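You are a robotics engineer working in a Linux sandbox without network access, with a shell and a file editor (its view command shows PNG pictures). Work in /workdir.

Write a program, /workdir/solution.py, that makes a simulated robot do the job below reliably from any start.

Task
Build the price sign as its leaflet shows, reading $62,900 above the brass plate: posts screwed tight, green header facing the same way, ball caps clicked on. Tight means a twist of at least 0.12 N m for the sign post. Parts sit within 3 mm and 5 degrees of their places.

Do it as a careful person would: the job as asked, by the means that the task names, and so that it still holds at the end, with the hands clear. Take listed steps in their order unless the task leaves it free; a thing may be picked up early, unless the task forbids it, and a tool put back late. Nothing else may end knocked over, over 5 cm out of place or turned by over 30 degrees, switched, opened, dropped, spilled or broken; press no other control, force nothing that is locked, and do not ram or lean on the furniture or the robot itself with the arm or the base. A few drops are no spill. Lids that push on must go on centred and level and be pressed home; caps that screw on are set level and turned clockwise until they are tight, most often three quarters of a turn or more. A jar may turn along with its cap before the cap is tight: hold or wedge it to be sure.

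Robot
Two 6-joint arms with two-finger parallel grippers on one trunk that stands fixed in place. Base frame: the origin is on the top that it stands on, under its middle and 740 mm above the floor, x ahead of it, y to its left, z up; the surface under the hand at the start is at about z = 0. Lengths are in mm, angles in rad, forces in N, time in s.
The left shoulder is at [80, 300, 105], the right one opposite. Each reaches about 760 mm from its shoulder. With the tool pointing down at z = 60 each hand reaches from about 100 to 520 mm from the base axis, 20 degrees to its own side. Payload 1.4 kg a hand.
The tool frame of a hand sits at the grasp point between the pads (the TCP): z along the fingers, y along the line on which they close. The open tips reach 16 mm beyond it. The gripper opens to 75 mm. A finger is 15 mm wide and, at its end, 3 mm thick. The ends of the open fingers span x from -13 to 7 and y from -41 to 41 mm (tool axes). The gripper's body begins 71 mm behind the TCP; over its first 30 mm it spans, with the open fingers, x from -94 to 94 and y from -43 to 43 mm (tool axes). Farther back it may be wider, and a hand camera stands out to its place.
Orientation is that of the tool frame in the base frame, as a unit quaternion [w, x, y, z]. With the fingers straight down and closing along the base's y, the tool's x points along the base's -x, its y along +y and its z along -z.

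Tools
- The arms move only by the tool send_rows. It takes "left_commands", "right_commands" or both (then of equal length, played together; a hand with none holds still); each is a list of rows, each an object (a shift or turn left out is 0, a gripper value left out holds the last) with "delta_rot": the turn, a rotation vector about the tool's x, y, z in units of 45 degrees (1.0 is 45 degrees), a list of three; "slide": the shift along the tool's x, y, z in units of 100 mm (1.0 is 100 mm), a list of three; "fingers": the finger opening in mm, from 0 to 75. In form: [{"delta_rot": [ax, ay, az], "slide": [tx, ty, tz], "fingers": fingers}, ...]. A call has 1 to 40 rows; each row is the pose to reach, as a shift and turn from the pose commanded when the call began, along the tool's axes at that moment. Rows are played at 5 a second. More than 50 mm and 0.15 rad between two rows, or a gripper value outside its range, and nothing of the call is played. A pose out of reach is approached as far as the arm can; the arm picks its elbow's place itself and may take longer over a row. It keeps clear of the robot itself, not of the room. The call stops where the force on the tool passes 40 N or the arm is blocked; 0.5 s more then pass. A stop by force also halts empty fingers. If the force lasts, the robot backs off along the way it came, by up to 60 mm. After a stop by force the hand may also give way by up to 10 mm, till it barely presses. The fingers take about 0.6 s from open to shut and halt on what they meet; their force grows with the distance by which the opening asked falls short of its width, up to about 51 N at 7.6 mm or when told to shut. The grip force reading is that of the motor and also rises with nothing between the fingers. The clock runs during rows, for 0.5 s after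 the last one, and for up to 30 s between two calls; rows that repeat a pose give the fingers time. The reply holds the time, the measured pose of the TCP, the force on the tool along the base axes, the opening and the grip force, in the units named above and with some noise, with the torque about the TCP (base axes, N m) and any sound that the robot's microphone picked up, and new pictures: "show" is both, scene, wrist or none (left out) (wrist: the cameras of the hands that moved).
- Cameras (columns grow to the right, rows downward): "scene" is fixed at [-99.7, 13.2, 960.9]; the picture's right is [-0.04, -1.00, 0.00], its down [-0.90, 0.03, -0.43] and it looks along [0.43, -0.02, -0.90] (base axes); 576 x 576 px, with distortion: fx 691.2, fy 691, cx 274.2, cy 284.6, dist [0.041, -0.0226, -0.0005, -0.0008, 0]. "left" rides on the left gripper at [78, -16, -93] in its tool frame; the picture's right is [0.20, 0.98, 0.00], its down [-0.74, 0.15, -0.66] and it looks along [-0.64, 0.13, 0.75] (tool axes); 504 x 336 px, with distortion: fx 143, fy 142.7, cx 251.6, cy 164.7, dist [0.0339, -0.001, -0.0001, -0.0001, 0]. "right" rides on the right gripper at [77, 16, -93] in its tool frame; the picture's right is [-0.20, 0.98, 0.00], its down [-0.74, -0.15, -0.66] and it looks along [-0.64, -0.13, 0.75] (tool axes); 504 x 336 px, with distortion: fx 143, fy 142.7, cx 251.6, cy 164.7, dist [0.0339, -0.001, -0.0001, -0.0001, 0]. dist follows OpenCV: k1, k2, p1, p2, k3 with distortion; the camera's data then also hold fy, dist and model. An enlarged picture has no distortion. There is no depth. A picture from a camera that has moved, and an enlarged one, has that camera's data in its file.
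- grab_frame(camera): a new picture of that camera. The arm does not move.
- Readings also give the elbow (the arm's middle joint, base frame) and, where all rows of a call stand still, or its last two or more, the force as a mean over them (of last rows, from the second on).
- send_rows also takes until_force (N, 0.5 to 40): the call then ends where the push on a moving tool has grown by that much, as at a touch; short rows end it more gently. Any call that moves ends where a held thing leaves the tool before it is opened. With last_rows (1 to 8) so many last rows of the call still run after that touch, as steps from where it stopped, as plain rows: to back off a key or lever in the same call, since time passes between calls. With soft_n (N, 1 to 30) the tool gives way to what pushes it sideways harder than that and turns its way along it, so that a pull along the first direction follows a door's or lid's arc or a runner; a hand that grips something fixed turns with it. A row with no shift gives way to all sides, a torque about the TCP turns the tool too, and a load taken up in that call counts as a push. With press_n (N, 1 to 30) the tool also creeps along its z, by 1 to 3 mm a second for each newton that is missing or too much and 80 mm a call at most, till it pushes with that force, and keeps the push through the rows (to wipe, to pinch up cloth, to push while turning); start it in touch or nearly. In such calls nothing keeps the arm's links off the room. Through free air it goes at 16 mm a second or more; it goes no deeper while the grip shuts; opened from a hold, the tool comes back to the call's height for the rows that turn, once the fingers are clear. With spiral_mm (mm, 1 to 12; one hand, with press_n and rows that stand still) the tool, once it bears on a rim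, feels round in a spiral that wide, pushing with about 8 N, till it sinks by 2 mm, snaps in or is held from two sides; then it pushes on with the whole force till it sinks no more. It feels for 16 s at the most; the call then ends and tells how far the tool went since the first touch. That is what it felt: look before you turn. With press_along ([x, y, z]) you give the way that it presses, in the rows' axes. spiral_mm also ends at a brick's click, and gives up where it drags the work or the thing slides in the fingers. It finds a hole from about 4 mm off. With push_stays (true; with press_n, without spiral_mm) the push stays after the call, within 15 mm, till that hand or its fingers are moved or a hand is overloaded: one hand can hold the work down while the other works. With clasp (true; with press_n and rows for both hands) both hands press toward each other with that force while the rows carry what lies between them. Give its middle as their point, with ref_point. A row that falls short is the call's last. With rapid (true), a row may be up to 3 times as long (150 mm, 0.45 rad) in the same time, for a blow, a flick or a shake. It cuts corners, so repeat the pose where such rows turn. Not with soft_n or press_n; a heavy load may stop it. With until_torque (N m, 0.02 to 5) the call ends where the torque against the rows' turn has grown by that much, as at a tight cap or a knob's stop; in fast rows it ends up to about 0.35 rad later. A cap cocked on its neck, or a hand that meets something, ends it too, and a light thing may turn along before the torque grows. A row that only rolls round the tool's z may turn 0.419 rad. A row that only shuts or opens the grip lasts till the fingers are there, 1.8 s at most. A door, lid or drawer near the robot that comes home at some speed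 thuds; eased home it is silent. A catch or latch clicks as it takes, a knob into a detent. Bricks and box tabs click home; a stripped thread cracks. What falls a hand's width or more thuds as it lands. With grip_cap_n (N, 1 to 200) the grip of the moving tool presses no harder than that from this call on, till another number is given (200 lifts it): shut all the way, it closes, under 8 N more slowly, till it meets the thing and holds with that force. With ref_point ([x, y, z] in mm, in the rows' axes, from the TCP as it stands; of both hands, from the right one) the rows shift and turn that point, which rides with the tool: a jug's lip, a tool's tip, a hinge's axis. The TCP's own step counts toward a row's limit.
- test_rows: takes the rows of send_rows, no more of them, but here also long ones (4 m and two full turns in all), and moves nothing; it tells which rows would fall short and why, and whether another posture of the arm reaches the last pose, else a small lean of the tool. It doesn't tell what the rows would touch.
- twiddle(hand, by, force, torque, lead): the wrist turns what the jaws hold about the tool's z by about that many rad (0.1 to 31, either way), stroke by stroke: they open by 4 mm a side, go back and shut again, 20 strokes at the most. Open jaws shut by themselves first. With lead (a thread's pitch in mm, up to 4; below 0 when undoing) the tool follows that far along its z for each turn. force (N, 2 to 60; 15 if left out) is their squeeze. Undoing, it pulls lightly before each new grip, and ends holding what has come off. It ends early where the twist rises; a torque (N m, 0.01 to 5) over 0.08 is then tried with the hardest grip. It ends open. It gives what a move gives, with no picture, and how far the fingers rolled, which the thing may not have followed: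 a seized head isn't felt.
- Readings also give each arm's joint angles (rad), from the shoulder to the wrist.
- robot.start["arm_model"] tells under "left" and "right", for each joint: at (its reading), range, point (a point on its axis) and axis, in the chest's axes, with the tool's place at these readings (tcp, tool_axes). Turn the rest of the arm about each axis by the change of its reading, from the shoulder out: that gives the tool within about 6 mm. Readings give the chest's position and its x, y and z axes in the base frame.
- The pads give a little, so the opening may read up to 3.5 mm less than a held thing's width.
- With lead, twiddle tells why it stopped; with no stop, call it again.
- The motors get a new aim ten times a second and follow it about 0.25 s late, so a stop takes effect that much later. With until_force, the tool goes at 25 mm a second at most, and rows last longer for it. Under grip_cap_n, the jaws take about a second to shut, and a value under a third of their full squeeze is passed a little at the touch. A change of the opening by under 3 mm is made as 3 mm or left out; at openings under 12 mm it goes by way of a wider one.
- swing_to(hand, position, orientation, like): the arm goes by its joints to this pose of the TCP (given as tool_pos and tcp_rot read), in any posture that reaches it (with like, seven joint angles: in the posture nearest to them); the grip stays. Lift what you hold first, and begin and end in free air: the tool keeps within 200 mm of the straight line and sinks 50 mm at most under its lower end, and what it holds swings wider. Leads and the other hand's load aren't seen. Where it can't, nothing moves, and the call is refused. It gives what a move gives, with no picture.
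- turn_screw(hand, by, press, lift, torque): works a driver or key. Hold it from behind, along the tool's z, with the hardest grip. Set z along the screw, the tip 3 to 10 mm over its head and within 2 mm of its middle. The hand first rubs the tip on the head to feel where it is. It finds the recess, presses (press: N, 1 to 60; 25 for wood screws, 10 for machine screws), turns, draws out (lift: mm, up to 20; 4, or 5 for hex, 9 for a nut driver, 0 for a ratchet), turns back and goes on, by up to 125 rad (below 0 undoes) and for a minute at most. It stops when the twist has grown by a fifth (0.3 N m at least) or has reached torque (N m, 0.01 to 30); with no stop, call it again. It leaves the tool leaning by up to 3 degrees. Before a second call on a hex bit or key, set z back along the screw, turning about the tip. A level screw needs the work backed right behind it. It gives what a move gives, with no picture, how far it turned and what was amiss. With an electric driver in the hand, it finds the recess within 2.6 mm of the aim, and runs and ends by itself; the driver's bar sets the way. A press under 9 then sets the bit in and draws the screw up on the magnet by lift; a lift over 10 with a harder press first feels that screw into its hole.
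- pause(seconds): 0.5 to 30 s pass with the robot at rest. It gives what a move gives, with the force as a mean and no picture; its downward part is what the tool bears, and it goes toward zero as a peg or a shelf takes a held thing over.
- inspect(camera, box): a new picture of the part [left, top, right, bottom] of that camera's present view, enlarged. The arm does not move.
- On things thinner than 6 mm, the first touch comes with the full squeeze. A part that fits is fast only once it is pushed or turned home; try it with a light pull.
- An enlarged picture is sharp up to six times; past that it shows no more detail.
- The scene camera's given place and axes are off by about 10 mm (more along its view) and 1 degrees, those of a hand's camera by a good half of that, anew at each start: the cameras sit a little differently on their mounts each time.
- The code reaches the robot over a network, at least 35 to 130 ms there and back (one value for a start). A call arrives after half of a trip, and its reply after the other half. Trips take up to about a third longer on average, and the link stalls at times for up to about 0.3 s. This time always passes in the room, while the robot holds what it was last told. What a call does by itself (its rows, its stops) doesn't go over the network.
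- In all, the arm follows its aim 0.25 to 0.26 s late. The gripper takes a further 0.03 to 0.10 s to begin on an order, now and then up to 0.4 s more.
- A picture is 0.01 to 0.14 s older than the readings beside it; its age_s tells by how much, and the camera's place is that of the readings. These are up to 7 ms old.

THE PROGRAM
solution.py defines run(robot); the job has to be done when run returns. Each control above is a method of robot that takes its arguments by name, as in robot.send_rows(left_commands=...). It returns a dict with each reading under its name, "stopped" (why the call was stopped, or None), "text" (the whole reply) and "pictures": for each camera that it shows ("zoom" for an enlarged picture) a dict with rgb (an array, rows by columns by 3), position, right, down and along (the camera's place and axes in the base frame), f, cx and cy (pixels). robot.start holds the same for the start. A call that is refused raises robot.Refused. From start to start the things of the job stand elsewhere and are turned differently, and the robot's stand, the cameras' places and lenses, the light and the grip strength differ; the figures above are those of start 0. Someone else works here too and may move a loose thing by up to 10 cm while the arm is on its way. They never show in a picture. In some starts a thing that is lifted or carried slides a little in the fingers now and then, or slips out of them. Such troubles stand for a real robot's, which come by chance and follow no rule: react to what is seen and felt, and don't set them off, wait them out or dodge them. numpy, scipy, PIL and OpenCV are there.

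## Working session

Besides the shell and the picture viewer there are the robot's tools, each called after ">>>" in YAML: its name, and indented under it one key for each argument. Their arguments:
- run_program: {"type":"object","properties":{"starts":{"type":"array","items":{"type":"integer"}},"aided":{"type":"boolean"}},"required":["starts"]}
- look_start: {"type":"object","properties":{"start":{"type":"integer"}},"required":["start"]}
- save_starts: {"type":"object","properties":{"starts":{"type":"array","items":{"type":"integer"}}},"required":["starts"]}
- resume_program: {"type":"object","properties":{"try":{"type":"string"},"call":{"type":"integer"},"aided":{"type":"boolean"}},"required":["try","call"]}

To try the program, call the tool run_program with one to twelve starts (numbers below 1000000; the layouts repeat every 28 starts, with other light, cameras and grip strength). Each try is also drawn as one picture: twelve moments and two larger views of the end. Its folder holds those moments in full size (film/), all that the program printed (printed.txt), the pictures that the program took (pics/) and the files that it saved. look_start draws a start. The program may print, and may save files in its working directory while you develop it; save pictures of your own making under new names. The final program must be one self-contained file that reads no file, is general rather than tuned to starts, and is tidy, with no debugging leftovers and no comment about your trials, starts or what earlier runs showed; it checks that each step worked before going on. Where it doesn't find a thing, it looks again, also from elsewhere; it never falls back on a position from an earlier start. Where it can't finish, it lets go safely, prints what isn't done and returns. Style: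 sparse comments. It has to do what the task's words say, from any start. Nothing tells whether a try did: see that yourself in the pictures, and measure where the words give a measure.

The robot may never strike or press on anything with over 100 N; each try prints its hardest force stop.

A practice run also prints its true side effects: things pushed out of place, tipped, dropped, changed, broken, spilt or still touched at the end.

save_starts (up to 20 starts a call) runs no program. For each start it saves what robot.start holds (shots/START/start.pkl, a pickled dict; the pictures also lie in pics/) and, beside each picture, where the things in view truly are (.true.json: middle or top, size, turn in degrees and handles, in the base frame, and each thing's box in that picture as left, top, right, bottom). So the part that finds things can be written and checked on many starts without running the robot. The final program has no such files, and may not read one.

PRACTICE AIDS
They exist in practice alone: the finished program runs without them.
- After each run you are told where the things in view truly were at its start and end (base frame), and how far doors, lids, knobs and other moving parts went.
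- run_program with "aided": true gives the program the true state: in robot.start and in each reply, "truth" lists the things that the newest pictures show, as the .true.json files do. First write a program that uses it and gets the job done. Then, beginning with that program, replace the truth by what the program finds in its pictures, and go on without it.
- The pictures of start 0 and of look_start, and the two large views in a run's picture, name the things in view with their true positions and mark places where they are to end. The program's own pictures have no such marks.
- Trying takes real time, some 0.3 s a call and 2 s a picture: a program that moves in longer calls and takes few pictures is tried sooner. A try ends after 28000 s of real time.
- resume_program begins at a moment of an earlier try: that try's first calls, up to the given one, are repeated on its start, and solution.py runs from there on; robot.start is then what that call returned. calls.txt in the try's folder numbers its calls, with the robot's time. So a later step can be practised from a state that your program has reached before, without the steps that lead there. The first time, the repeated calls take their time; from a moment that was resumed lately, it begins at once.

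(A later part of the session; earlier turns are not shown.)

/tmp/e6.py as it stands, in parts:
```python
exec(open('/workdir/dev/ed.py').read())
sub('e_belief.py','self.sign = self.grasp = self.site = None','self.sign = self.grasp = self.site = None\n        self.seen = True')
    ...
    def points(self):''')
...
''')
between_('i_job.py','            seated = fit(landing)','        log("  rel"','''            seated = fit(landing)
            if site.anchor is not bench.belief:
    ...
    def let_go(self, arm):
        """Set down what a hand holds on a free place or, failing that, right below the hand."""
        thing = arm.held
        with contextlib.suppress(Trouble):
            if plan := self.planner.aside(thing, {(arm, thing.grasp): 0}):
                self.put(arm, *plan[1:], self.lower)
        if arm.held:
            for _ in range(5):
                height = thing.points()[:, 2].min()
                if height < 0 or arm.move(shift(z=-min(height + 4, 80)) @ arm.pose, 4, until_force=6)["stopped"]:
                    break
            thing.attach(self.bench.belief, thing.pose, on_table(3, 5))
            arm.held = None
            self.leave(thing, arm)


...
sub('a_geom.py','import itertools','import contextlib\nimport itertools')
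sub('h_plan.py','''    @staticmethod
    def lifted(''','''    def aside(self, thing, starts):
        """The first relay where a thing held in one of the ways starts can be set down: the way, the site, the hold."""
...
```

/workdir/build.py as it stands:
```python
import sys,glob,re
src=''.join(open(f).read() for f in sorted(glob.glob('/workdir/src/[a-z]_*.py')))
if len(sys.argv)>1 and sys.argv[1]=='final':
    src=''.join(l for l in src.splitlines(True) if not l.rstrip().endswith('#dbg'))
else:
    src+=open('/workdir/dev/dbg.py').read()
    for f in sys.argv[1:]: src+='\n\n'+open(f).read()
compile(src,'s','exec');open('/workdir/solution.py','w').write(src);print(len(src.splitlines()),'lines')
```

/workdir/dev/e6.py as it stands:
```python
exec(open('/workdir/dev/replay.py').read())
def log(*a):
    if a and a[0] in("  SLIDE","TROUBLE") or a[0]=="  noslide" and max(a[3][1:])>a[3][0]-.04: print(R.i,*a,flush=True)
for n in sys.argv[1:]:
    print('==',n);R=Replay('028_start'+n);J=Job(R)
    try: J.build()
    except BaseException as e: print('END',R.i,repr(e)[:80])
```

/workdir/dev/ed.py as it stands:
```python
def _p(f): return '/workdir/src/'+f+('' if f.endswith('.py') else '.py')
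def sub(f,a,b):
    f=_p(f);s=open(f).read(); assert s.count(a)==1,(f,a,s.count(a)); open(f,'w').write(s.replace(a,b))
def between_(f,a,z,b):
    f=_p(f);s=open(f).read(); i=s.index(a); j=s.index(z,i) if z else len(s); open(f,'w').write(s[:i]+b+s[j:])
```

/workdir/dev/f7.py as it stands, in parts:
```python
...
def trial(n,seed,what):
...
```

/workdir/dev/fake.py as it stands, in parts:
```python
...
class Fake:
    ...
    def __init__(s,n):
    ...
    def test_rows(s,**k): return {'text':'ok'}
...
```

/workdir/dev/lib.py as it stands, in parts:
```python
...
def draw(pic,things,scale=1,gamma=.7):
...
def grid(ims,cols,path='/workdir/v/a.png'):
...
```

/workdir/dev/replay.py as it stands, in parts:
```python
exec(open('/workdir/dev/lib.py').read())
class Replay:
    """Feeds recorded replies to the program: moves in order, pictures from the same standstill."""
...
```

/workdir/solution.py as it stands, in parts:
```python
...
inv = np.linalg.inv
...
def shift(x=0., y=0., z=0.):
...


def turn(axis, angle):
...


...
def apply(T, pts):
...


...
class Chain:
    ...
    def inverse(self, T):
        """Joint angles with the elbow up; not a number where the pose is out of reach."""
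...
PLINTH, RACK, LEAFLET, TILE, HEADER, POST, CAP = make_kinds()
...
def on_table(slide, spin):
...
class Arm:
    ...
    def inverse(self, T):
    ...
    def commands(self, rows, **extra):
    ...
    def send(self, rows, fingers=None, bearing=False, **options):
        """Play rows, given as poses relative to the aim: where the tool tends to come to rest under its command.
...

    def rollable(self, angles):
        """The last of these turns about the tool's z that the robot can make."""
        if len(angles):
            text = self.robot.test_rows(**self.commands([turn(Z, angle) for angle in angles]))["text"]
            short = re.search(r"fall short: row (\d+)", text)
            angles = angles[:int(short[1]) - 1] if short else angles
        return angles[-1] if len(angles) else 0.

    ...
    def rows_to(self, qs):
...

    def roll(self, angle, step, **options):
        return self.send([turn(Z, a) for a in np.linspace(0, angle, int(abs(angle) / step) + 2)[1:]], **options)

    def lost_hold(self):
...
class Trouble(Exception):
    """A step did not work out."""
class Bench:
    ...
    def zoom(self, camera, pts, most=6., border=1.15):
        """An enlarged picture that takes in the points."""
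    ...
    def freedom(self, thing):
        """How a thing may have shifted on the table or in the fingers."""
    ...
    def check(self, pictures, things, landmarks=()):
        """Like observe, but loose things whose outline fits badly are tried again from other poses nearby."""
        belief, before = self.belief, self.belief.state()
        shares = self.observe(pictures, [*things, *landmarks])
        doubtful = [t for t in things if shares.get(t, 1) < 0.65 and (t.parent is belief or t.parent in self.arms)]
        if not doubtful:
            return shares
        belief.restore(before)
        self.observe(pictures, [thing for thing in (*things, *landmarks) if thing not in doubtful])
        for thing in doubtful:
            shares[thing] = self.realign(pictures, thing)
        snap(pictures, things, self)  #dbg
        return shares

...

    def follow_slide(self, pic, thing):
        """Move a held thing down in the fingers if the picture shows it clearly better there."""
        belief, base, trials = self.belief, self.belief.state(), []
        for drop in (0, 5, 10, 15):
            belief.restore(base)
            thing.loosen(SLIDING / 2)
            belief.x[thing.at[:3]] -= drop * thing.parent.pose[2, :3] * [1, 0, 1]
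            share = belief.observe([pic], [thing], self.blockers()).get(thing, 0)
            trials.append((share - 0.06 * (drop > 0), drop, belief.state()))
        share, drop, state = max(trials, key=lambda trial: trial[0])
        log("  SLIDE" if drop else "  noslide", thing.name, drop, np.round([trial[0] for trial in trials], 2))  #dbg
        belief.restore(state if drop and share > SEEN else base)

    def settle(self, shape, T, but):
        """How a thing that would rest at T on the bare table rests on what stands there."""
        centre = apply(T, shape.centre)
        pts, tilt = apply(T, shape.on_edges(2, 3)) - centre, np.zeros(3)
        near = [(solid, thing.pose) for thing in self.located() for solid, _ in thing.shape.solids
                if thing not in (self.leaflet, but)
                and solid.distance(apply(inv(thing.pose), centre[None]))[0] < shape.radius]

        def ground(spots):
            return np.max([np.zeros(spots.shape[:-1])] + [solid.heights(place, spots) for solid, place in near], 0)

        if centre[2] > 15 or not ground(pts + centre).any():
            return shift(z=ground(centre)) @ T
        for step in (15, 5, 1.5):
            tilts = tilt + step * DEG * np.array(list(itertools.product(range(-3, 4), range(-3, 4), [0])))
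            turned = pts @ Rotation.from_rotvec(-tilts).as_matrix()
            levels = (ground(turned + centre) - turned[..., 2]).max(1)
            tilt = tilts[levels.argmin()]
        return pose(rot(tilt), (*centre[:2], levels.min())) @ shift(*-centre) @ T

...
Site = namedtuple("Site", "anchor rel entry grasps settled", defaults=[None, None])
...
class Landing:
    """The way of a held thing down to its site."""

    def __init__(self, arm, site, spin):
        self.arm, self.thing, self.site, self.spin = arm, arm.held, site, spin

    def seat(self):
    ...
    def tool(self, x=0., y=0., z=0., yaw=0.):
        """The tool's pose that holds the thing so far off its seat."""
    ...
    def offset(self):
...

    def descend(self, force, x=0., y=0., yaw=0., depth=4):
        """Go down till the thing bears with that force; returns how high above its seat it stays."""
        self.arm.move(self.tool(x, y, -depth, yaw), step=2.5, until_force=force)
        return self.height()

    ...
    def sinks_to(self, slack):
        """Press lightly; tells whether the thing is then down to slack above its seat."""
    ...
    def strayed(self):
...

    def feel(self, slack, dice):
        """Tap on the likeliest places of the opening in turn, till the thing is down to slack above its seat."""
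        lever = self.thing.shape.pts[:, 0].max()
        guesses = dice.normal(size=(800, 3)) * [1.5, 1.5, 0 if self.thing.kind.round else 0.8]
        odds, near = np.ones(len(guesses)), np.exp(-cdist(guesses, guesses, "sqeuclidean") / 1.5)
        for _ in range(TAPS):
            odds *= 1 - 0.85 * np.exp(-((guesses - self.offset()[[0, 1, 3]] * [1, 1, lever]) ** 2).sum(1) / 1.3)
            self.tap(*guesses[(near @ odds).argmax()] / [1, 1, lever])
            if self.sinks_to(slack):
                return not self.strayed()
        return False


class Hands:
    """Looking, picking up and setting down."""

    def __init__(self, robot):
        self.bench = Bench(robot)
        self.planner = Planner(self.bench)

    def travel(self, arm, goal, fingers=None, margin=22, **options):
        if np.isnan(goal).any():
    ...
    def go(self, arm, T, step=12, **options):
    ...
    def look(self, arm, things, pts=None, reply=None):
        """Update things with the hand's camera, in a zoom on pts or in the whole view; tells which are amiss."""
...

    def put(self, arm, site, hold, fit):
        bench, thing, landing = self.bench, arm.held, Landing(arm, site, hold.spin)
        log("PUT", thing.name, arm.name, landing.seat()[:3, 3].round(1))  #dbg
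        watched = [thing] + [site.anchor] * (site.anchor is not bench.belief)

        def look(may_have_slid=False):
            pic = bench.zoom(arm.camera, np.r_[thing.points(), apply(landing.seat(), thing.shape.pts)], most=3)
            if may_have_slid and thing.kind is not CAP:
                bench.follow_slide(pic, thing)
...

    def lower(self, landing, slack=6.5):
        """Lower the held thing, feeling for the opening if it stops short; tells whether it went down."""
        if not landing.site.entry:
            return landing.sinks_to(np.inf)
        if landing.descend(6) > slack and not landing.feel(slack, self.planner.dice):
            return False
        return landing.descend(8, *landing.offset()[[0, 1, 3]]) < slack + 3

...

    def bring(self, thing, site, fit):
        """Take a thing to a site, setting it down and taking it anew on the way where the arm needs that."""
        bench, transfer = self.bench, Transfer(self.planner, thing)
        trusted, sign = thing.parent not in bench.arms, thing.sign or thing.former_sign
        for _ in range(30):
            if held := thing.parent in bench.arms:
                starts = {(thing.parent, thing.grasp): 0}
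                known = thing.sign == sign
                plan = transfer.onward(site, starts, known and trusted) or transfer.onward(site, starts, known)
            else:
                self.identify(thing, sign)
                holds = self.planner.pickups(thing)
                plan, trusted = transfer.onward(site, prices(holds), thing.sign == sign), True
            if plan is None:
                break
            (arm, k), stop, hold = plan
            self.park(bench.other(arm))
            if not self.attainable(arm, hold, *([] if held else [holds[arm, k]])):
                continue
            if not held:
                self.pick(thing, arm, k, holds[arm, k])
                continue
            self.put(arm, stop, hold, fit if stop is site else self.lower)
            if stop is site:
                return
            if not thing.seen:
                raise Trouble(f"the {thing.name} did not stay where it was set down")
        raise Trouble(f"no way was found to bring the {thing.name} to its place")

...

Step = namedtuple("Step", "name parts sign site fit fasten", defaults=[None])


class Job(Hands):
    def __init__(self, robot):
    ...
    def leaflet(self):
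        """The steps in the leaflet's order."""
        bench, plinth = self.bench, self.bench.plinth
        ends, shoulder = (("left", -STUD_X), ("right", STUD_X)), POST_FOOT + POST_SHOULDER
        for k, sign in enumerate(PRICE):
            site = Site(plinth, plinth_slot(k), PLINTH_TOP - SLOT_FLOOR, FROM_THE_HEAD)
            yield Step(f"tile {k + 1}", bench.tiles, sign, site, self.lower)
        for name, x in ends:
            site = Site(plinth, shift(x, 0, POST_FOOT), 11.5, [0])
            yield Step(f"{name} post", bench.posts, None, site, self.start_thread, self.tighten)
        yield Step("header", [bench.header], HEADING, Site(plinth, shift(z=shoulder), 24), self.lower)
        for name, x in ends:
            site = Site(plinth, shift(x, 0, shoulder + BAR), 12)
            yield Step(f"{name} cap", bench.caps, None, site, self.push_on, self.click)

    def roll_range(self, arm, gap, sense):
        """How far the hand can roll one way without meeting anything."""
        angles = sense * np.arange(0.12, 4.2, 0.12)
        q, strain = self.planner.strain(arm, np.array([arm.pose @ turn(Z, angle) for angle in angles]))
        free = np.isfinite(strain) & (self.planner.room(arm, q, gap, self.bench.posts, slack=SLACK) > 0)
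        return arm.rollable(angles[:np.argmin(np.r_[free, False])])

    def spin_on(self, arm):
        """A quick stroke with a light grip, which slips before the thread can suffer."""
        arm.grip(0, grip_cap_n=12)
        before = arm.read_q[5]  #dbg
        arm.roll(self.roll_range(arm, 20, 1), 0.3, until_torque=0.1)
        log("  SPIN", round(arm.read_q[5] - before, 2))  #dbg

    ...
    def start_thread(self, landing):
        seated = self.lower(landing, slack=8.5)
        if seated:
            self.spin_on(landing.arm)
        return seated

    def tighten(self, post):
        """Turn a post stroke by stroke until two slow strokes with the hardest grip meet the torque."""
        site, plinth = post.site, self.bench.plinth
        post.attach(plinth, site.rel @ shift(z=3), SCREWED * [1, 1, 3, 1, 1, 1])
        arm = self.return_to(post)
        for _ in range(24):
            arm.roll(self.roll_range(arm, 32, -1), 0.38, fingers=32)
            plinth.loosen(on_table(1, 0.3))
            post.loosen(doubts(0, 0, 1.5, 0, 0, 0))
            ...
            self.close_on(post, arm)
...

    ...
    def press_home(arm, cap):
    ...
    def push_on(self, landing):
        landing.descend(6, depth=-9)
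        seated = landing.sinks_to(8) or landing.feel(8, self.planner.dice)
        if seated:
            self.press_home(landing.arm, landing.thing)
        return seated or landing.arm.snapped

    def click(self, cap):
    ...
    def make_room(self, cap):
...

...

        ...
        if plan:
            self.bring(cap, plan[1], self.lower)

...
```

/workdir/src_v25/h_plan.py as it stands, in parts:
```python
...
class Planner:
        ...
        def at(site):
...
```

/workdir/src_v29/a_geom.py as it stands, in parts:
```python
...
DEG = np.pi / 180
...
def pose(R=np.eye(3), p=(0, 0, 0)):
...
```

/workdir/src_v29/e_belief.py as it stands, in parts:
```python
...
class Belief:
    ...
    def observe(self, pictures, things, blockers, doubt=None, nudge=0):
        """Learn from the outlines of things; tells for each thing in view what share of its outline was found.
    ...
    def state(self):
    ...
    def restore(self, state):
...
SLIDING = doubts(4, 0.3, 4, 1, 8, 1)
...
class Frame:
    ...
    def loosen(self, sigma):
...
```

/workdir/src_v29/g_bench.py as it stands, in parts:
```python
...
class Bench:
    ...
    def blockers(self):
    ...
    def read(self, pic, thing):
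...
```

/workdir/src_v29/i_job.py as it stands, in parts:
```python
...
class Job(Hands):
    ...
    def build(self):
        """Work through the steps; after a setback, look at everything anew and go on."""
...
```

View /workdir/v/a.png

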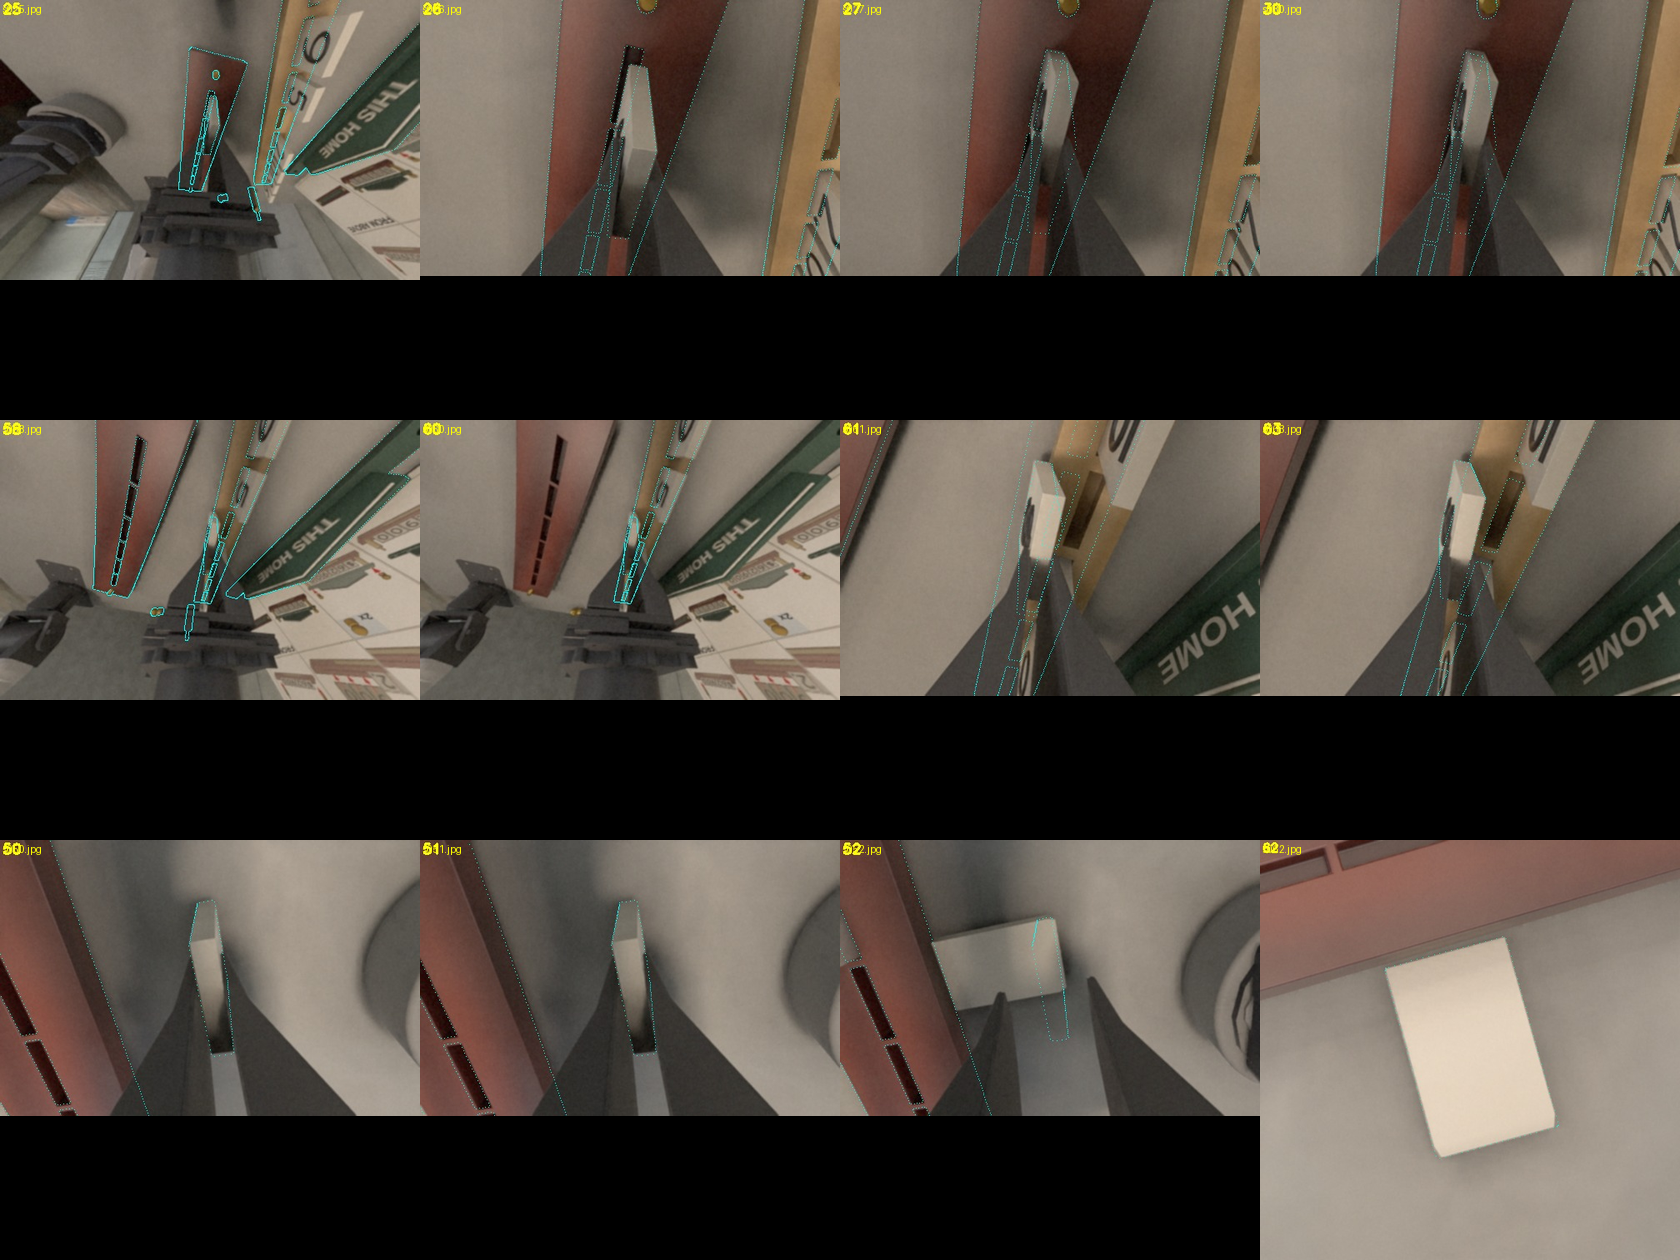

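```bash
cd /workdir && export OMP_NUM_THREADS=1 OPENBLAS_NUM_THREADS=1 && for f in runs/02[4-9]_*/log.txt; do awk -v f=$f '/^PUT tile/ {p=($0 ~ / 0\. *\]/); if(p) {line=$0; n=0}} p&&/ rel /{rel=$0} p&&/rel /{want=1} want&&/saw .*tile/{print f, line, rel, $0; want=0;p=0}' $f; done | cut -c6-170; cat > dev/e8.py <<'E'
exec(open('/workdir/dev/replay.py').read().replace("/workdir/dev/lib.py","/workdir/dev/lib.py"))
R=Replay('029_start238');J=Job(R);b=J.bench;B=b.belief;re_=b.realign;n=[0]
def realign(pics,t):
    if t.parent in b.arms:
        base=B.state();res=[]
        for d in(0,5,10,15,20,25):
            B.restore(base);x0=B.x[t.at].copy();t.loosen(SLIDING/2);B.x[t.at[:3]]-=d*t.parent.pose[2,:3]*[1,0,1]
            s=B.observe(pics,[t],b.blockers()).get(t,0);res.append((d,round(float(s),2),(B.x[t.at]-x0)[[0,2]].round().tolist(),round((B.x[t.at]-x0)[4]/DEG)))
        B.restore(base);print(R.i,res,flush=True);n[0]+=1
        if n[0]>7: raise SystemExit
    return re_(pics,t)
b.realign=realign
J.build()
E
timeout 300 python3 dev/e8.py 2>&1 | cut -c1-260
```

```text
024_start113/log.txt PUT tile right [ 300. -240.    0.]   rel [-0.44  0.15  0.23 -0.    0.    0.  ]   saw {'tile': 0.68, 'plinth': 0.89, 'rack': 0.8}
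024_start121/log.txt PUT tile left [120.  90.   0.]   rel [-1.42 -0.57  4.5  -0.01  0.01  0.  ]   saw {'tile': 0.74, 'plinth': 0.72}
024_start124/log.txt PUT tile left [300.   0.   0.]   rel [ 0.34  1.75 -0.53  0.   -0.    0.  ]   saw {'tile': 0.79, 'plinth': 0.49, 'rack': 0.94}
024_start136/log.txt PUT tile right [270. -30.   0.]   rel [ 2.26  0.2   1.3   0.   -0.    0.  ]   saw {'tile': 0.54, 'plinth': 0.64, 'rack': 0.66}
024_start136/log.txt PUT tile left [210. 180.   0.]   rel [15.63 -0.47  3.4  -0.01 -0.07  0.03]   saw {'tile': 0.1, 'plinth': 1.0}
024_start136/log.txt PUT tile left [330. 240.   0.]   rel [ 2.63 -8.93 -0.52 -0.02 -0.    0.01]   saw {'tile': 0.47}
024_start136/log.txt PUT tile left [390. 240.   0.]   rel [-0.49  1.29  0.35  0.   -0.    0.  ]   saw {'tile': 0.98}
025_start145/log.txt PUT tile left [150.  90.   0.]   rel [ 4.44 -8.57  2.3  -0.06 -0.04  0.02]   saw {'tile': 0.41, 'plinth': 0.89}
025_start145/log.txt PUT tile right [120. -90.   0.]   rel [-0.96  1.2   0.64  0.01 -0.   -0.  ]   saw {'tile': 0.9}
025_start145/log.txt PUT tile right [ 300. -270.    0.]   rel [ 2.19 -0.67  0.43  0.   -0.02  0.  ]   saw {'tile': 0.74}
025_start150/log.txt PUT tile right [150. -60.   0.]   rel [ 0.21 -0.71  2.36  0.01  0.   -0.01]   saw {'tile': 0.7, 'plinth': 0.59, 'rack': 0.26}
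025_start150/log.txt PUT tile right [120. -60.   0.]   rel [-1.08 -1.35  1.87  0.01  0.   -0.01]   saw {'tile': 0.86, 'plinth': 0.5}
025_start150/log.txt PUT tile right [120. -60.   0.]   rel [ 1.59 -1.01  1.74 -0.02 -0.    0.01]   saw {'tile': 0.7, 'plinth': 0.14}
025_start153/log.txt PUT tile left [120. -30.   0.]   rel [-0.67  1.41 -0.73  0.01  0.    0.02]   saw {'tile': 0.73, 'plinth': 0.77}
025_start153/log.txt PUT tile right [ 210. -210.    0.]   rel [-0.28 -0.8   2.32 -0.01 -0.    0.  ]   saw {'tile': 0.97, 'plinth': 0.6, 'rack': 1.0}
025_start157/log.txt PUT tile left [120.  90.   0.]   rel [-0.14  1.34  0.97  0.01 -0.01 -0.  ]   saw {'tile': 0.72}
025_start163/log.txt PUT tile right [120. -60.   0.]   rel [-0.46 -0.79  1.24 -0.    0.    0.  ]   saw {'tile': 1.0, 'plinth': 0.97}
025_start163/log.txt PUT tile right [ 390. -270.    0.]   rel [ 0.47  0.33  0.78 -0.   -0.   -0.01]   saw {'tile': 0.94}
026_start175/log.txt PUT tile right [120. 150.   0.]   rel [-0.08 -1.61  0.76 -0.    0.   -0.  ]   saw {'tile': 0.64, 'plinth': 0.47}
026_start175/log.txt PUT tile right [ 120. -150.    0.]   rel [-1.14  1.59  1.31  0.   -0.01  0.01]   saw {'tile': 0.77, 'plinth': 0.58}
026_start175/log.txt PUT tile right [120. 120.   0.]   rel [-0.19 -3.82 -1.72 -0.03 -0.01  0.01]   saw {'tile': 0.57, 'plinth': 0.48}
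026_start185/log.txt PUT tile right [120. -30.   0.]   rel [-0.43  0.23  0.39 -0.01  0.   -0.  ]   saw {'tile': 0.91, 'plinth': 0.95}
026_start185/log.txt PUT tile right [ 150. -120.    0.]   rel [-1.8   0.32  1.74 -0.01 -0.   -0.01]   saw {'tile': 0.92, 'plinth': 0.64}
026_start185/log.txt PUT tile left [120.  30.   0.]   rel [ 0.47 -2.9   2.12 -0.02  0.01  0.01]   saw {'tile': 0.86}
026_start185/log.txt PUT tile left [120. -90.   0.]   rel [-1.65 -1.86  0.18 -0.01  0.   -0.  ]   saw {'tile': 0.89}
027_start170/log.txt PUT tile right [ 420. -270.    0.]   rel [-0.18 -1.49  3.68 -0.01 -0.02  0.  ]   saw {'tile': 0.97, 'rack': 0.18}
027_start177/log.txt PUT tile right [120. 120.   0.]   rel [ 1.55 -0.42  2.61  0.01 -0.02  0.  ]   saw {'tile': 0.49, 'plinth': 0.56}
027_start177/log.txt PUT tile left [ 210. -240.    0.]   rel [ 0.   -4.96  2.24 -0.01  0.01 -0.01]   saw {'tile': 0.87}
027_start177/log.txt PUT tile left [420. 300.   0.]   rel [ 2.86  2.39  3.36  0.02 -0.    0.  ]   saw {'tile': 0.97, 'rack': 0.07}
027_start177/log.txt PUT tile left [450. 300.   0.]   rel [-4.24 -1.9   2.44 -0.01  0.01  0.01]   saw {'tile': 0.79}
027_start177/log.txt PUT tile right [ 120. -150.    0.]   rel [ 0.99 -0.23  2.31  0.   -0.02  0.01]   saw {'tile': 0.65, 'plinth': 0.86}
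027_start188/log.txt PUT tile left [270. 120.   0.]   rel [-1.39 -8.12  0.24 -0.02  0.01  0.01]   saw {'tile': 0.7, 'plinth': 0.81, 'rack': 0.85}
027_start188/log.txt PUT tile right [300. 180.   0.]   rel [ 0.06  2.82  4.51 -0.01 -0.01 -0.01]   saw {'tile': 0.34, 'rack': 0.38}
027_start188/log.txt PUT tile left [360. 150.   0.]   rel [ 0.41  3.29  0.51 -0.   -0.    0.  ]   saw {'tile': 0.86, 'rack': 0.08}
027_start188/log.txt PUT tile left [270.  90.   0.]   rel [ 0.41 -5.69  0.74 -0.02 -0.01 -0.01]   saw {'tile': 0.93, 'plinth': 0.13, 'rack': 0.83}
027_start188/log.txt PUT tile left [270.   0.   0.]   rel [-2.67 -3.93 -1.3  -0.01  0.01  0.01]   saw {'tile': 0.92, 'plinth': 0.86, 'rack': 0.71}
028_start197/log.txt PUT tile right [ 300. -240.    0.]   rel [ 0.25 -0.68 -0.34 -0.    0.   -0.  ]   saw {'tile': 0.58, 'plinth': 0.85, 'rack': 0.81}
028_start205/log.txt PUT tile right [150.  60.   0.]   rel [-0.1  -0.26  1.45 -0.01 -0.    0.01]   saw {'tile': 0.72, 'plinth': 0.56}
028_start205/log.txt PUT tile left [120. 120.   0.]   rel [-0.92  4.8   1.3   0.01 -0.01  0.01]   saw {'tile': 0.71}
028_start208/log.txt PUT tile left [300.   0.   0.]   rel [-0.06  0.67  0.53 -0.    0.01 -0.  ]   saw {'tile': 0.79, 'plinth': 0.51, 'rack': 0.91}
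028_start220/log.txt PUT tile left [360. 210.   0.]   rel [ 3.03 -2.74  0.34 -0.01 -0.   -0.01]   saw {'tile': 0.78, 'plinth': 0.72, 'rack': 0.74}
029_start235/log.txt PUT tile left [150. -60.   0.]   rel [ 1.22 -1.65  1.34  0.   -0.01  0.01]   saw {'tile': 0.68, 'plinth': 0.87}
029_start238/log.txt PUT tile left [120.  60.   0.]   rel [-2.12  0.71  0.31  0.   -0.    0.01]   saw {'tile': 0.84, 'plinth': 0.77}
029_start243/log.txt PUT tile left [120.  60.   0.]   rel [ 0.46  1.85  1.23  0.01 -0.    0.01]   saw {'tile': 0.77, 'plinth': 0.87}
029_start247/log.txt PUT tile right [ 390. -270.    0.]   rel [ 0.77 -0.24  1.97 -0.01  0.   -0.  ]   saw {'tile': 0.94, 'rack': 0.86}
029_start247/log.txt PUT tile right [120. -30.   0.]   rel [-2.85  2.62  1.19  0.01  0.01  0.01]   saw {'tile': 0.21, 'plinth': 0.86}
029_start247/log.txt PUT tile left [120.  90.   0.]   rel [-2.47 -3.76  1.28  0.02 -0.   -0.  ]   saw {'tile': 0.92, 'plinth': 1.0}
029_start249/log.txt PUT tile left [270.  30.   0.]   rel [-0.45 -1.5   1.21 -0.    0.01  0.01]   saw {'tile': 0.76, 'rack': 0.89}
75 [(0, 0.12, [0.0, 0.0], 0), (5, 0.15, [-0.0, 5.0], 0), (10, 0.12, [-0.0, 10.0], 0), (15, 0.16, [-0.0, 15.0], 0), (20, 0.31, [-0.0, 20.0], 0), (25, 0.3, [-0.0, 25.0], 0)]
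77 [(0, 0.15, [0.0, 0.0], 0), (5, 0.22, [-0.0, 5.0], 0), (10, 0.2, [-0.0, 10.0], 0), (15, 0.19, [-0.0, 15.0], 0), (20, 0.38, [-0.0, 20.0], 0), (25, 0.39, [-1.0, 25.0], 0)]
152 [(0, 0.27, [0.0, 0.0], 0), (5, 0.24, [-0.0, 5.0], 0), (10, 0.19, [-0.0, 10.0], 0), (15, 0.21, [-0.0, 15.0], 0), (20, 0.41, [1.0, 21.0], -1), (25, 0.38, [-1.0, 25.0], 0)]
154 [(0, 0.19, [0.0, 0.0], 0), (5, 0.25, [-0.0, 5.0], 0), (10, 0.19, [-0.0, 10.0], 0), (15, 0.24, [-0.0, 15.0], 0), (20, 0.43, [1.0, 21.0], -1), (25, 0.4, [-0.0, 25.0], 0)]
156 [(0, 0.23, [0.0, 0.0], 0), (5, 0.28, [-0.0, 5.0], 0), (10, 0.21, [-0.0, 10.0], 0), (15, 0.19, [-0.0, 15.0], 0), (20, 0.42, [1.0, 21.0], -1), (25, 0.41, [1.0, 24.0], -1)]
223 [(0, 0.16, [0.0, 0.0], 0), (5, 0.19, [-0.0, 5.0], 0), (10, 0.14, [-0.0, 10.0], 0), (15, 0.2, [-0.0, 15.0], 0), (20, 0.39, [-1.0, 20.0], 0), (25, 0.38, [-1.0, 25.0], 0)]
Setback with 0 steps done: the tile would not go into its place
259 [(0, 0.3, [0.0, 0.0], 0), (5, 0.41, [1.0, 5.0], 3), (10, 0.46, [0.0, 10.0], 2), (15, 0.5, [0.0, 15.0], 1), (20, 0.6, [0.0, 20.0], 0), (25, 0.56, [1.0, 25.0], 0)]
261 [(0, 0.44, [1.0, 2.0], -1), (5, 0.63, [1.0, 6.0], -2), (10, 0.52, [1.0, 9.0], -1), (15, 0.35, [-0.0, 15.0], 0), (20, 0.33, [-0.0, 20.0], 0), (25, 0.37, [-1.0, 25.0], 0)]
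```

```bash
cd /workdir && export OMP_NUM_THREADS=1 OPENBLAS_NUM_THREADS=1 && cat > dev/e8.py <<'E'
exec(open('/workdir/dev/replay.py').read())
R=Replay('029_start238');J=Job(R);b=J.bench;B=b.belief;re_=b.realign;n=[0];ims=[]
def realign(pics,t):
    if t.parent in b.arms:
        base=B.state();res=[];t0=time.time();dice=np.random.default_rng(1)
        for reach,d in itertools.product((0,1,1,1.5,1.5,2),(10,16,22)):
            B.restore(base);x0=B.x[t.at].copy();t.loosen(SLIDING);B.x[t.at[:3]]-=d*t.parent.pose[2,:3]*[1,0,1]
            nudge=np.zeros(len(B.x));nudge[t.at]=reach*SLIDING*dice.normal(size=6)
            s=B.observe(pics,[t],b.blockers(),nudge=nudge).get(t,0);res.append((round(float(s),2),reach,d,(B.x[t.at]-x0)[[0,2]].round().tolist(),round((B.x[t.at]-x0)[4]/DEG),B.state()))
        res.sort(key=lambda r:-r[0]);B.restore(res[0][-1]);ims.append(draw(pics[0],[t]))
        B.restore(base);print(R.i,round(time.time()-t0,1),[r[:-1] for r in res[:5]],flush=True);n[0]+=1
        if n[0]>7: grid(ims,4);raise SystemExit
    return re_(pics,t)
b.realign=realign
J.build()
E
timeout 300 python3 dev/e8.py 2>&1 | cut -c1-260
```

```text
75 1.1 [(0.37, 0, 22, [-0.0, 22.0], 0), (0.37, 1, 22, [-0.0, 22.0], 0), (0.37, 1, 22, [-0.0, 22.0], 0), (0.37, 1.5, 22, [-0.0, 22.0], 0), (0.37, 2, 22, [-0.0, 22.0], 0)]
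77 1.1 [(0.51, 1, 22, [3.0, 23.0], -4), (0.5, 1, 22, [3.0, 23.0], -3), (0.5, 1.5, 22, [3.0, 23.0], -3), (0.5, 2, 22, [3.0, 23.0], -3), (0.48, 0, 22, [3.0, 23.0], -3)]
152 1.3 [(0.54, 1, 22, [5.0, 23.0], -7), (0.51, 2, 22, [5.0, 23.0], -6), (0.5, 1.5, 22, [4.0, 23.0], -5), (0.49, 1, 22, [4.0, 23.0], -5), (0.47, 0, 22, [4.0, 23.0], -4)]
154 1.3 [(0.58, 1, 22, [5.0, 23.0], -7), (0.57, 2, 22, [5.0, 23.0], -6), (0.55, 1, 22, [4.0, 23.0], -4), (0.55, 1.5, 22, [4.0, 23.0], -5), (0.51, 0, 22, [4.0, 23.0], -4)]
156 1.4 [(0.56, 1, 22, [5.0, 23.0], -7), (0.56, 2, 22, [5.0, 23.0], -6), (0.53, 0, 22, [4.0, 23.0], -4), (0.51, 1, 22, [4.0, 23.0], -5), (0.51, 1.5, 22, [4.0, 23.0], -5)]
223 1.3 [(0.76, 1, 22, [7.0, 23.0], -9), (0.74, 2, 22, [7.0, 23.0], -10), (0.65, 1.5, 16, [7.0, 21.0], -9), (0.51, 0, 22, [5.0, 23.0], -7), (0.5, 1, 22, [6.0, 23.0], -7)]
Setback with 0 steps done: the tile would not go into its place
259 1.0 [(0.58, 1, 16, [1.0, 17.0], 0), (0.58, 1, 22, [1.0, 22.0], -1), (0.58, 1.5, 16, [1.0, 17.0], 0), (0.58, 2, 16, [1.0, 17.0], 0), (0.58, 2, 22, [1.0, 22.0], -1)]
261 1.2 [(0.93, 1.5, 10, [5.0, 8.0], -8), (0.93, 2, 10, [5.0, 8.0], -8), (0.91, 1.5, 10, [5.0, 8.0], -8), (0.9, 0, 10, [5.0, 8.0], -8), (0.89, 1, 10, [5.0, 8.0], -7)]
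```

View /workdir/v/a.png

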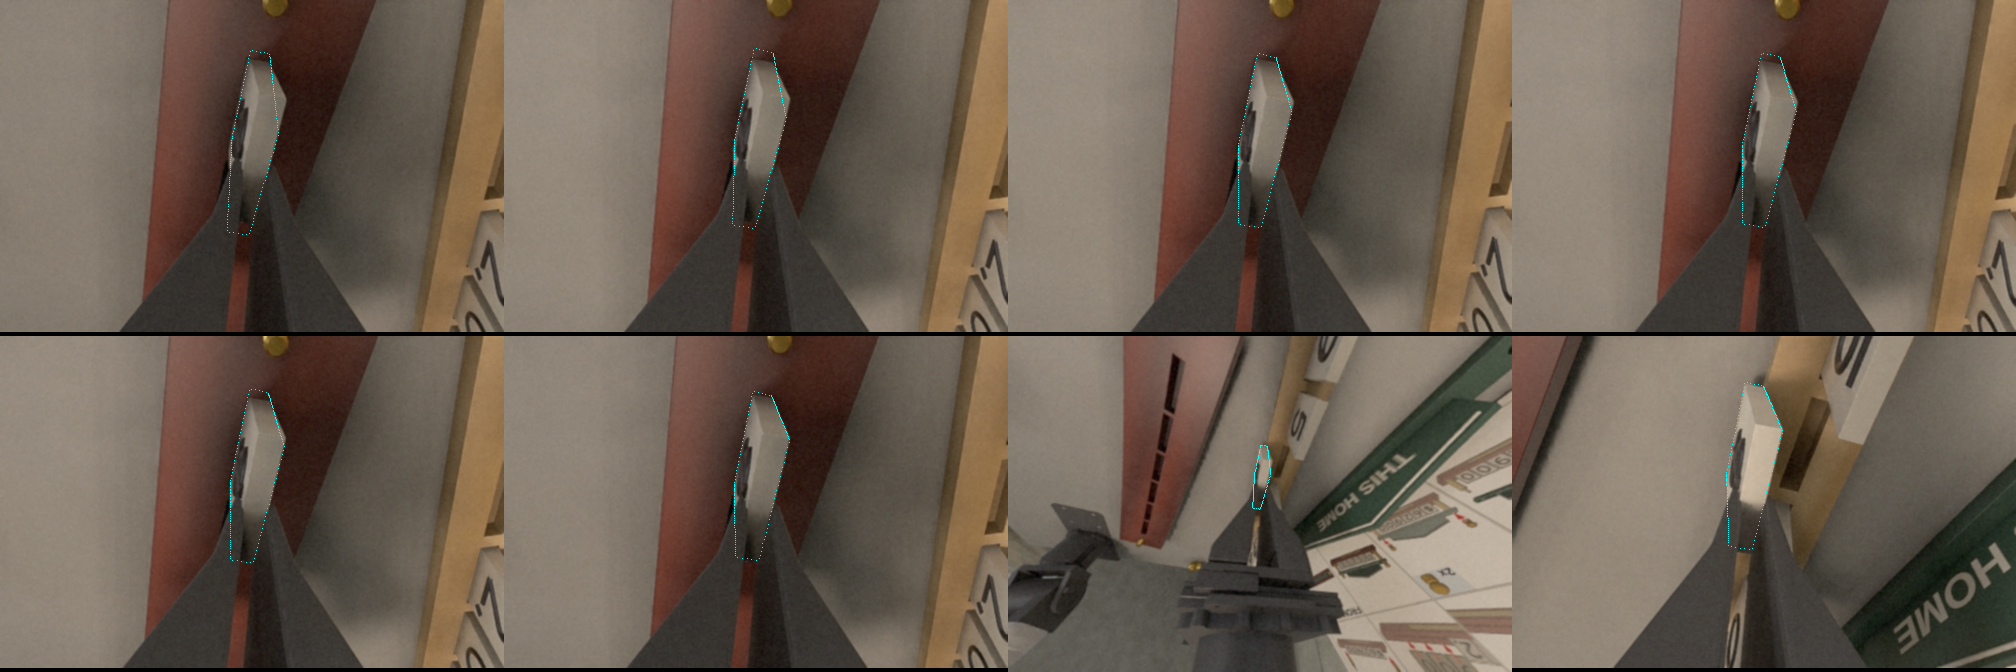

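```bash
cd /workdir && cat > /tmp/p3.py <<'E'
exec(open('/workdir/dev/ed.py').read())
between_('g_bench','    def follow_slide(self, pic, thing):','    def settle(','''    def follow_slide(self, pictures, thing):
        """Move a firmly held thing down in the fingers if the pictures show it clearly better there."""
        if thing.parent not in self.arms or thing.kind is CAP:
            return
        belief, base, trials = self.belief, self.belief.state(), []
        for drop in (0, 5, 10, 15, 21):
            belief.restore(base)
            thing.loosen(SLIDING / 2)
            belief.x[thing.at[:3]] -= drop * thing.parent.pose[2, :3] * [1, 0, 1]
            share = belief.observe(pictures, [thing], self.blockers()).get(thing, 0)
            trials.append((share - 0.06 * (drop > 0), drop, belief.state()))
        merit, drop, state = max(trials, key=lambda trial: trial[0])
        log("  SLIDE" if drop else "  noslide", thing.name, drop, np.round([trial[0] for trial in trials], 2), round(pictures[0].f[0]))  #dbg
        belief.restore(state if drop and merit > 0.25 else base)

''')
sub('g_bench','''        for thing in doubtful:
            shares[thing] = self.realign(pictures, thing)
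''','''        for thing in doubtful:
            self.follow_slide(pictures, thing)
            shares[thing] = self.realign(pictures, thing)
''')
sub('i_job','''    def __init__(self, arm, site, spin):
        self.arm, self.thing, self.site, self.spin = arm, arm.held, site, spin
''','''    def __init__(self, bench, arm, site, spin):
        self.bench, self.arm, self.thing, self.site, self.spin = bench, arm, arm.held, site, spin
        self.watched = [self.thing] + [site.anchor] * (site.anchor is not bench.belief)
''')
sub('i_job','''    def descend(self, force, x=0.''','''    def look(self, may_have_slid=False):
        """Update the thing and its site's anchor from close by; tells which are amiss."""
        pic = self.bench.zoom(self.arm.camera, np.r_[self.thing.points(), apply(self.seat(), self.thing.shape.pts)], 3)
        if may_have_slid:
            self.bench.follow_slide([pic], self.thing)
        return self.bench.amiss(pic, self.watched)

    def jolt(self):
        for anchor in self.watched[1:]:
            anchor.loosen(on_table(1, 0.3))

    def entered(self):
        """Whether a picture shows the thing in its site's opening."""
        self.jolt()
        self.look()
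        if self.arm.snapped or not self.site.entry:
            return True
        return self.height() < self.site.entry - 2 and not self.strayed()

    def descend(self, force, x=0.''')
sub('i_job','''    def feel(self, slack, dice):''','''    def feel(self, slack):''')
sub('i_job','''guesses = dice.normal(size=(800, 3))''','''guesses = self.bench.dice.normal(size=(800, 3))''')
sub('i_job','''                return not self.strayed()
        return False

''','''                return not self.strayed()
        return False

    def lower(self, slack=6.5):
        """Lower the thing, feeling for the opening if it stops short; tells whether it went in."""
        if not self.site.entry:
            return self.sinks_to(np.inf) and self.entered()
        if self.descend(6) > slack and not self.feel(slack):
            return False
        return self.descend(8, *self.offset()[[0, 1, 3]]) < slack + 3 and self.entered()

''')
between_('i_job','    def put(self, arm, site, hold, fit):','''        log("  rel"''','''    def put(self, arm, site, hold, fit=Landing.lower):
        bench, thing, landing = self.bench, arm.held, Landing(self.bench, arm, site, hold.spin)
        log("PUT", thing.name, arm.name, landing.seat()[:3, 3].round(1))  #dbg
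        reply = self.travel(arm, arm.inverse(landing.tool(*hold.out[1])), show="wrist")
        amiss = self.look(arm, landing.watched, reply=reply)[1]
        self.go(arm, landing.tool(*hold.out[1]))
        if hold.out[1][:2].any():
            self.go(arm, landing.tool(*hold.out[0]))
        if site.anchor in landing.look(may_have_slid=True) and site.anchor in amiss:
            raise Trouble(f"the {site.anchor.name} is not where it was")
        for _ in range(2):
            for height in (8, 3.5):
                self.go(arm, landing.tool(z=site.entry + height), hold=1, until_force=20)
                landing.look()
            if fit(landing):
                break
            self.go(arm, shift(z=max(8, site.entry + 16 - landing.height())) @ arm.pose, 6)
            thing.loosen(bench.freedom(thing) / 2)
            landing.jolt()
            landing.look(may_have_slid=True)
        else:
            raise Trouble(f"the {thing.name} would not go into its place")
''')
between_('i_job','    def lower(self, landing, slack=6.5):','''    @staticmethod
    def attainable''','')
sub('i_job','''    def bring(self, thing, site, fit):''','''    def bring(self, thing, site, fit=Landing.lower):''')
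sub('i_job','''fit if stop is site else self.lower)''','''fit if stop is site else Landing.lower)''')
sub('i_job','''self.put(arm, *plan[1:], self.lower)''','''self.put(arm, *plan[1:])''')
sub('i_job','''bench.tiles, sign, site, self.lower)''','''bench.tiles, sign, site)''')
sub('i_job','''Site(plinth, shift(z=shoulder), 24), self.lower)''','''Site(plinth, shift(z=shoulder), 24))''')
sub('i_job','''defaults=[None])


class Job''','''defaults=[Landing.lower, None])


class Job''')
sub('i_job','''self.bring(cap, plan[1], self.lower)''','''self.bring(cap, plan[1])''')
sub('i_job','''        seated = self.lower(landing, slack=8.5)
        if seated:
            self.spin_on(landing.arm)
        return seated
''','''        if seated := landing.lower(slack=8.5):
            self.spin_on(landing.arm)
            landing.jolt()
        return seated
''')
sub('i_job','''        seated = landing.sinks_to(8) or landing.feel(8, self.planner.dice)
        if seated:
            self.press_home(landing.arm, landing.thing)
        return seated or landing.arm.snapped
''','''        if seated := landing.sinks_to(8) or landing.feel(8):
            self.press_home(landing.arm, landing.thing)
        return (seated or landing.arm.snapped) and landing.entered()
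''')
sub('f_arm','''    def rollable(self, angles):
        """The last of these turns about the tool's z that the robot can make."""
        if len(angles):
            text = self.robot.test_rows(**self.commands([turn(Z, angle) for angle in angles]))["text"]
''','''    def roll_rows(self, angles):
        """Rows that turn the tool about its true z, and keep the push that it exerts."""
        rows = self.rows_to(self.inverse(np.array([self.pose @ turn(Z, angle) for angle in (0, *angles)])))
        return inv(rows[0]) @ rows[1:]

    def rollable(self, angles):
        """The last of these turns about the tool's z that the robot can make."""
        if len(angles):
            text = self.robot.test_rows(**self.commands(self.roll_rows(angles)))["text"]
''')
sub('f_arm','''    def roll(self, angle, step, **options):
        return self.send([turn(Z, a) for a in np.linspace(0, angle, int(abs(angle) / step) + 2)[1:]], **options)
''','''    def roll(self, angle, step=0.14, **options):
        return self.send(self.roll_rows(np.linspace(0, angle, int(abs(angle) / step) + 2)[1:]), **options)
''')
sub('i_job','''np.arange(0.12, 4.2, 0.12)''','''np.arange(0.12, np.pi, 0.12)''')
sub('i_job','''arm.roll(self.roll_range(arm, 20, 1), 0.3, until_torque=0.1)''','''arm.roll(self.roll_range(arm, 20, 1), until_torque=0.1)''')
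sub('i_job','''arm.roll(self.roll_range(arm, 32, -1), 0.38, fingers=32)''','''arm.roll(self.roll_range(arm, 32, -1), fingers=32)''')
E
python3 /tmp/p3.py && python3 build.py final && awk 'length>120' solution.py; grep -n "self.lower\|planner.dice" solution.py; export OMP_NUM_THREADS=1 OPENBLAS_NUM_THREADS=1; (timeout 570 python3 dev/fake.py "[1,9,20,24]" > /tmp/o1.txt 2>&1 &) ; sed -i "s/'028_start'+n/n/" dev/e6.py; timeout 500 python3 dev/e6.py 029_start238 029_start243 029_start249 028_start208 028_start218 2>&1 | cut -c1-150; cat /tmp/o1.txt
```

```text
2464 lines
== 029_start238
75   SLIDE tile 21 [0.12 0.09 0.06 0.1  0.25] 426
77   SLIDE tile 21 [0.15 0.16 0.14 0.13 0.31] 426
END 80 ValueError('min() iterable argument is empty')
== 029_start243
156   noslide tile 0 [0.82 0.79 0.66 0.65 0.52] 426
226   noslide tile 0 [0.4  0.37 0.34 0.26 0.26] 143
266   SLIDE tile 5 [0.85 0.91 0.83 0.75 0.66] 425
302   noslide tile 0 [0.96 0.92 0.73 0.71 0.65] 426
END 396 ValueError('min() iterable argument is empty')
== 029_start249
218   SLIDE tile 5 [0.86 0.87 0.71 0.72 0.69] 426
417   noslide tile 0 [0.85 0.82 0.66 0.66 0.55] 427
END 469 ValueError('min() iterable argument is empty')
== 028_start208
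END 524 ValueError('min() iterable argument is empty')
== 028_start218
END 310 ValueError('min() iterable argument is empty')
1 tR6 tR0 tR0 tR6 tR0 tR8 tR0 tL5 tR5 tR1 pR0 pL0 hL3 hL8 cL6 cL10 cL6 sim 851 cpu 42
9 tL0 tR0 tR0 tR6 tR0 tL5 tL5 tL1 tL5 pR0 pL0 hR2 hR3 cR13 cR5 cL10 sim 765 cpu 38
20 tR6 tR5 tR5 tL1 tR5 tL1 pL1 pL0 pR0 hR10 cL10 cL16 cL6 sim 652 cpu 38
24 tR5 tR0 tR0 tR2 tR6 tR0 tR6 tR0 tR0 pR0 pL0 hL10 cL20 cL6 cL7 sim 755 cpu 25
```

```bash
cd /workdir && for r in 243 249 235; do grep -A32 "  SLIDE" runs/029_start$r/log.txt | grep -E "SLIDE|  left \[|  rel|saw" | cut -c1-110; echo; done; python3 - <<'E'
exec(open('/workdir/dev/ed.py').read())
sub('i_job','''            self.spin_on(landing.arm)
            landing.jolt()
''','''            self.spin_on(landing.arm)
            landing.jolt()
            landing.look()
''')
E
```

```text
  SLIDE tile 5 [0.85 0.91 0.83 0.75]
  saw {'tile': 0.97, 'plinth': 0.7, 'rack': 0.94}
  saw {'tile': 0.97, 'plinth': 0.87, 'rack': 0.99}
  saw {'tile': 0.97, 'plinth': 0.88, 'rack': 0.94}
  left [-0.09 -0.57 -3.25  0.01] [-0.6 -0.1 -0.2]
  left [-0.5  -0.88 -3.66  0.01] [-0.9 -0.5 -0.2]
  saw {'tile': 0.95, 'plinth': 0.88, 'rack': 1.0}
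  left [ 0.27 -0.84 -3.47  0.  ] [-0.8  0.3 -0.2]
  rel [-0.83 -0.3  -3.47 -0.    0.01  0.  ]
  left [ 0.27 -0.84 -3.47  0.  ] [-0.8  0.3 -0.2]
  saw {'tile': 0.93, 'plinth': 0.99, 'rack': 0.96}
  SLIDE header 5 [0.85 0.91 0.88 0.79]
  saw {'header': 0.97, 'rack': 0.97}
  saw {'header': 0.98, 'rack': 0.96}
  saw {'header': 0.96, 'rack': 0.96}
  left [-1.67 -0.64  0.6  -0.04] [ 1.  -1.4 -0.4]
  saw {'header': 0.95, 'rack': 0.96}
  rel [ 1.09  1.64  0.68  0.   -0.01 -0.  ]
  saw {'header': 0.97, 'rack': 1.0}

  SLIDE tile 5 [0.86 0.87 0.71 0.72]
  saw {'tile': 0.91, 'plinth': 0.9, 'rack': 1.0}
  saw {'tile': 0.82, 'plinth': 0.94, 'rack': 1.0}
  saw {'tile': 0.83, 'plinth': 0.85, 'rack': 1.0}
  left [ 0.18 -0.05 -2.87 -0.28] [ 0.  -0.2  0. ]
  left [ 0.17 -0.14 -2.86 -0.28] [ 0.1 -0.2  0. ]
  saw {'plinth': 0.81, 'rack': 1.0}
  left [ 0.21 -0.14 -2.52 -0.28] [ 0.1 -0.2  0. ]
  rel [-0.09 -0.23 -2.52 -0.   -0.   -0.  ]
  left [ 0.21 -0.14 -2.52 -0.28] [ 0.1 -0.2  0. ]
  saw {'tile': 1.0, 'plinth': 0.96, 'rack': 1.0}

  SLIDE header 15 [0.61 0.54 0.58 0.7 ]
  saw {'header': 0.79, 'plinth': 0.98, 'rack': 0.94, 'post': 0.74}
  saw {'header': 0.84, 'plinth': 1.0, 'rack': 0.98, 'post': 0.86}
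  saw {'header': 0.77, 'plinth': 0.84, 'rack': 0.99, 'post': 0.83}
```

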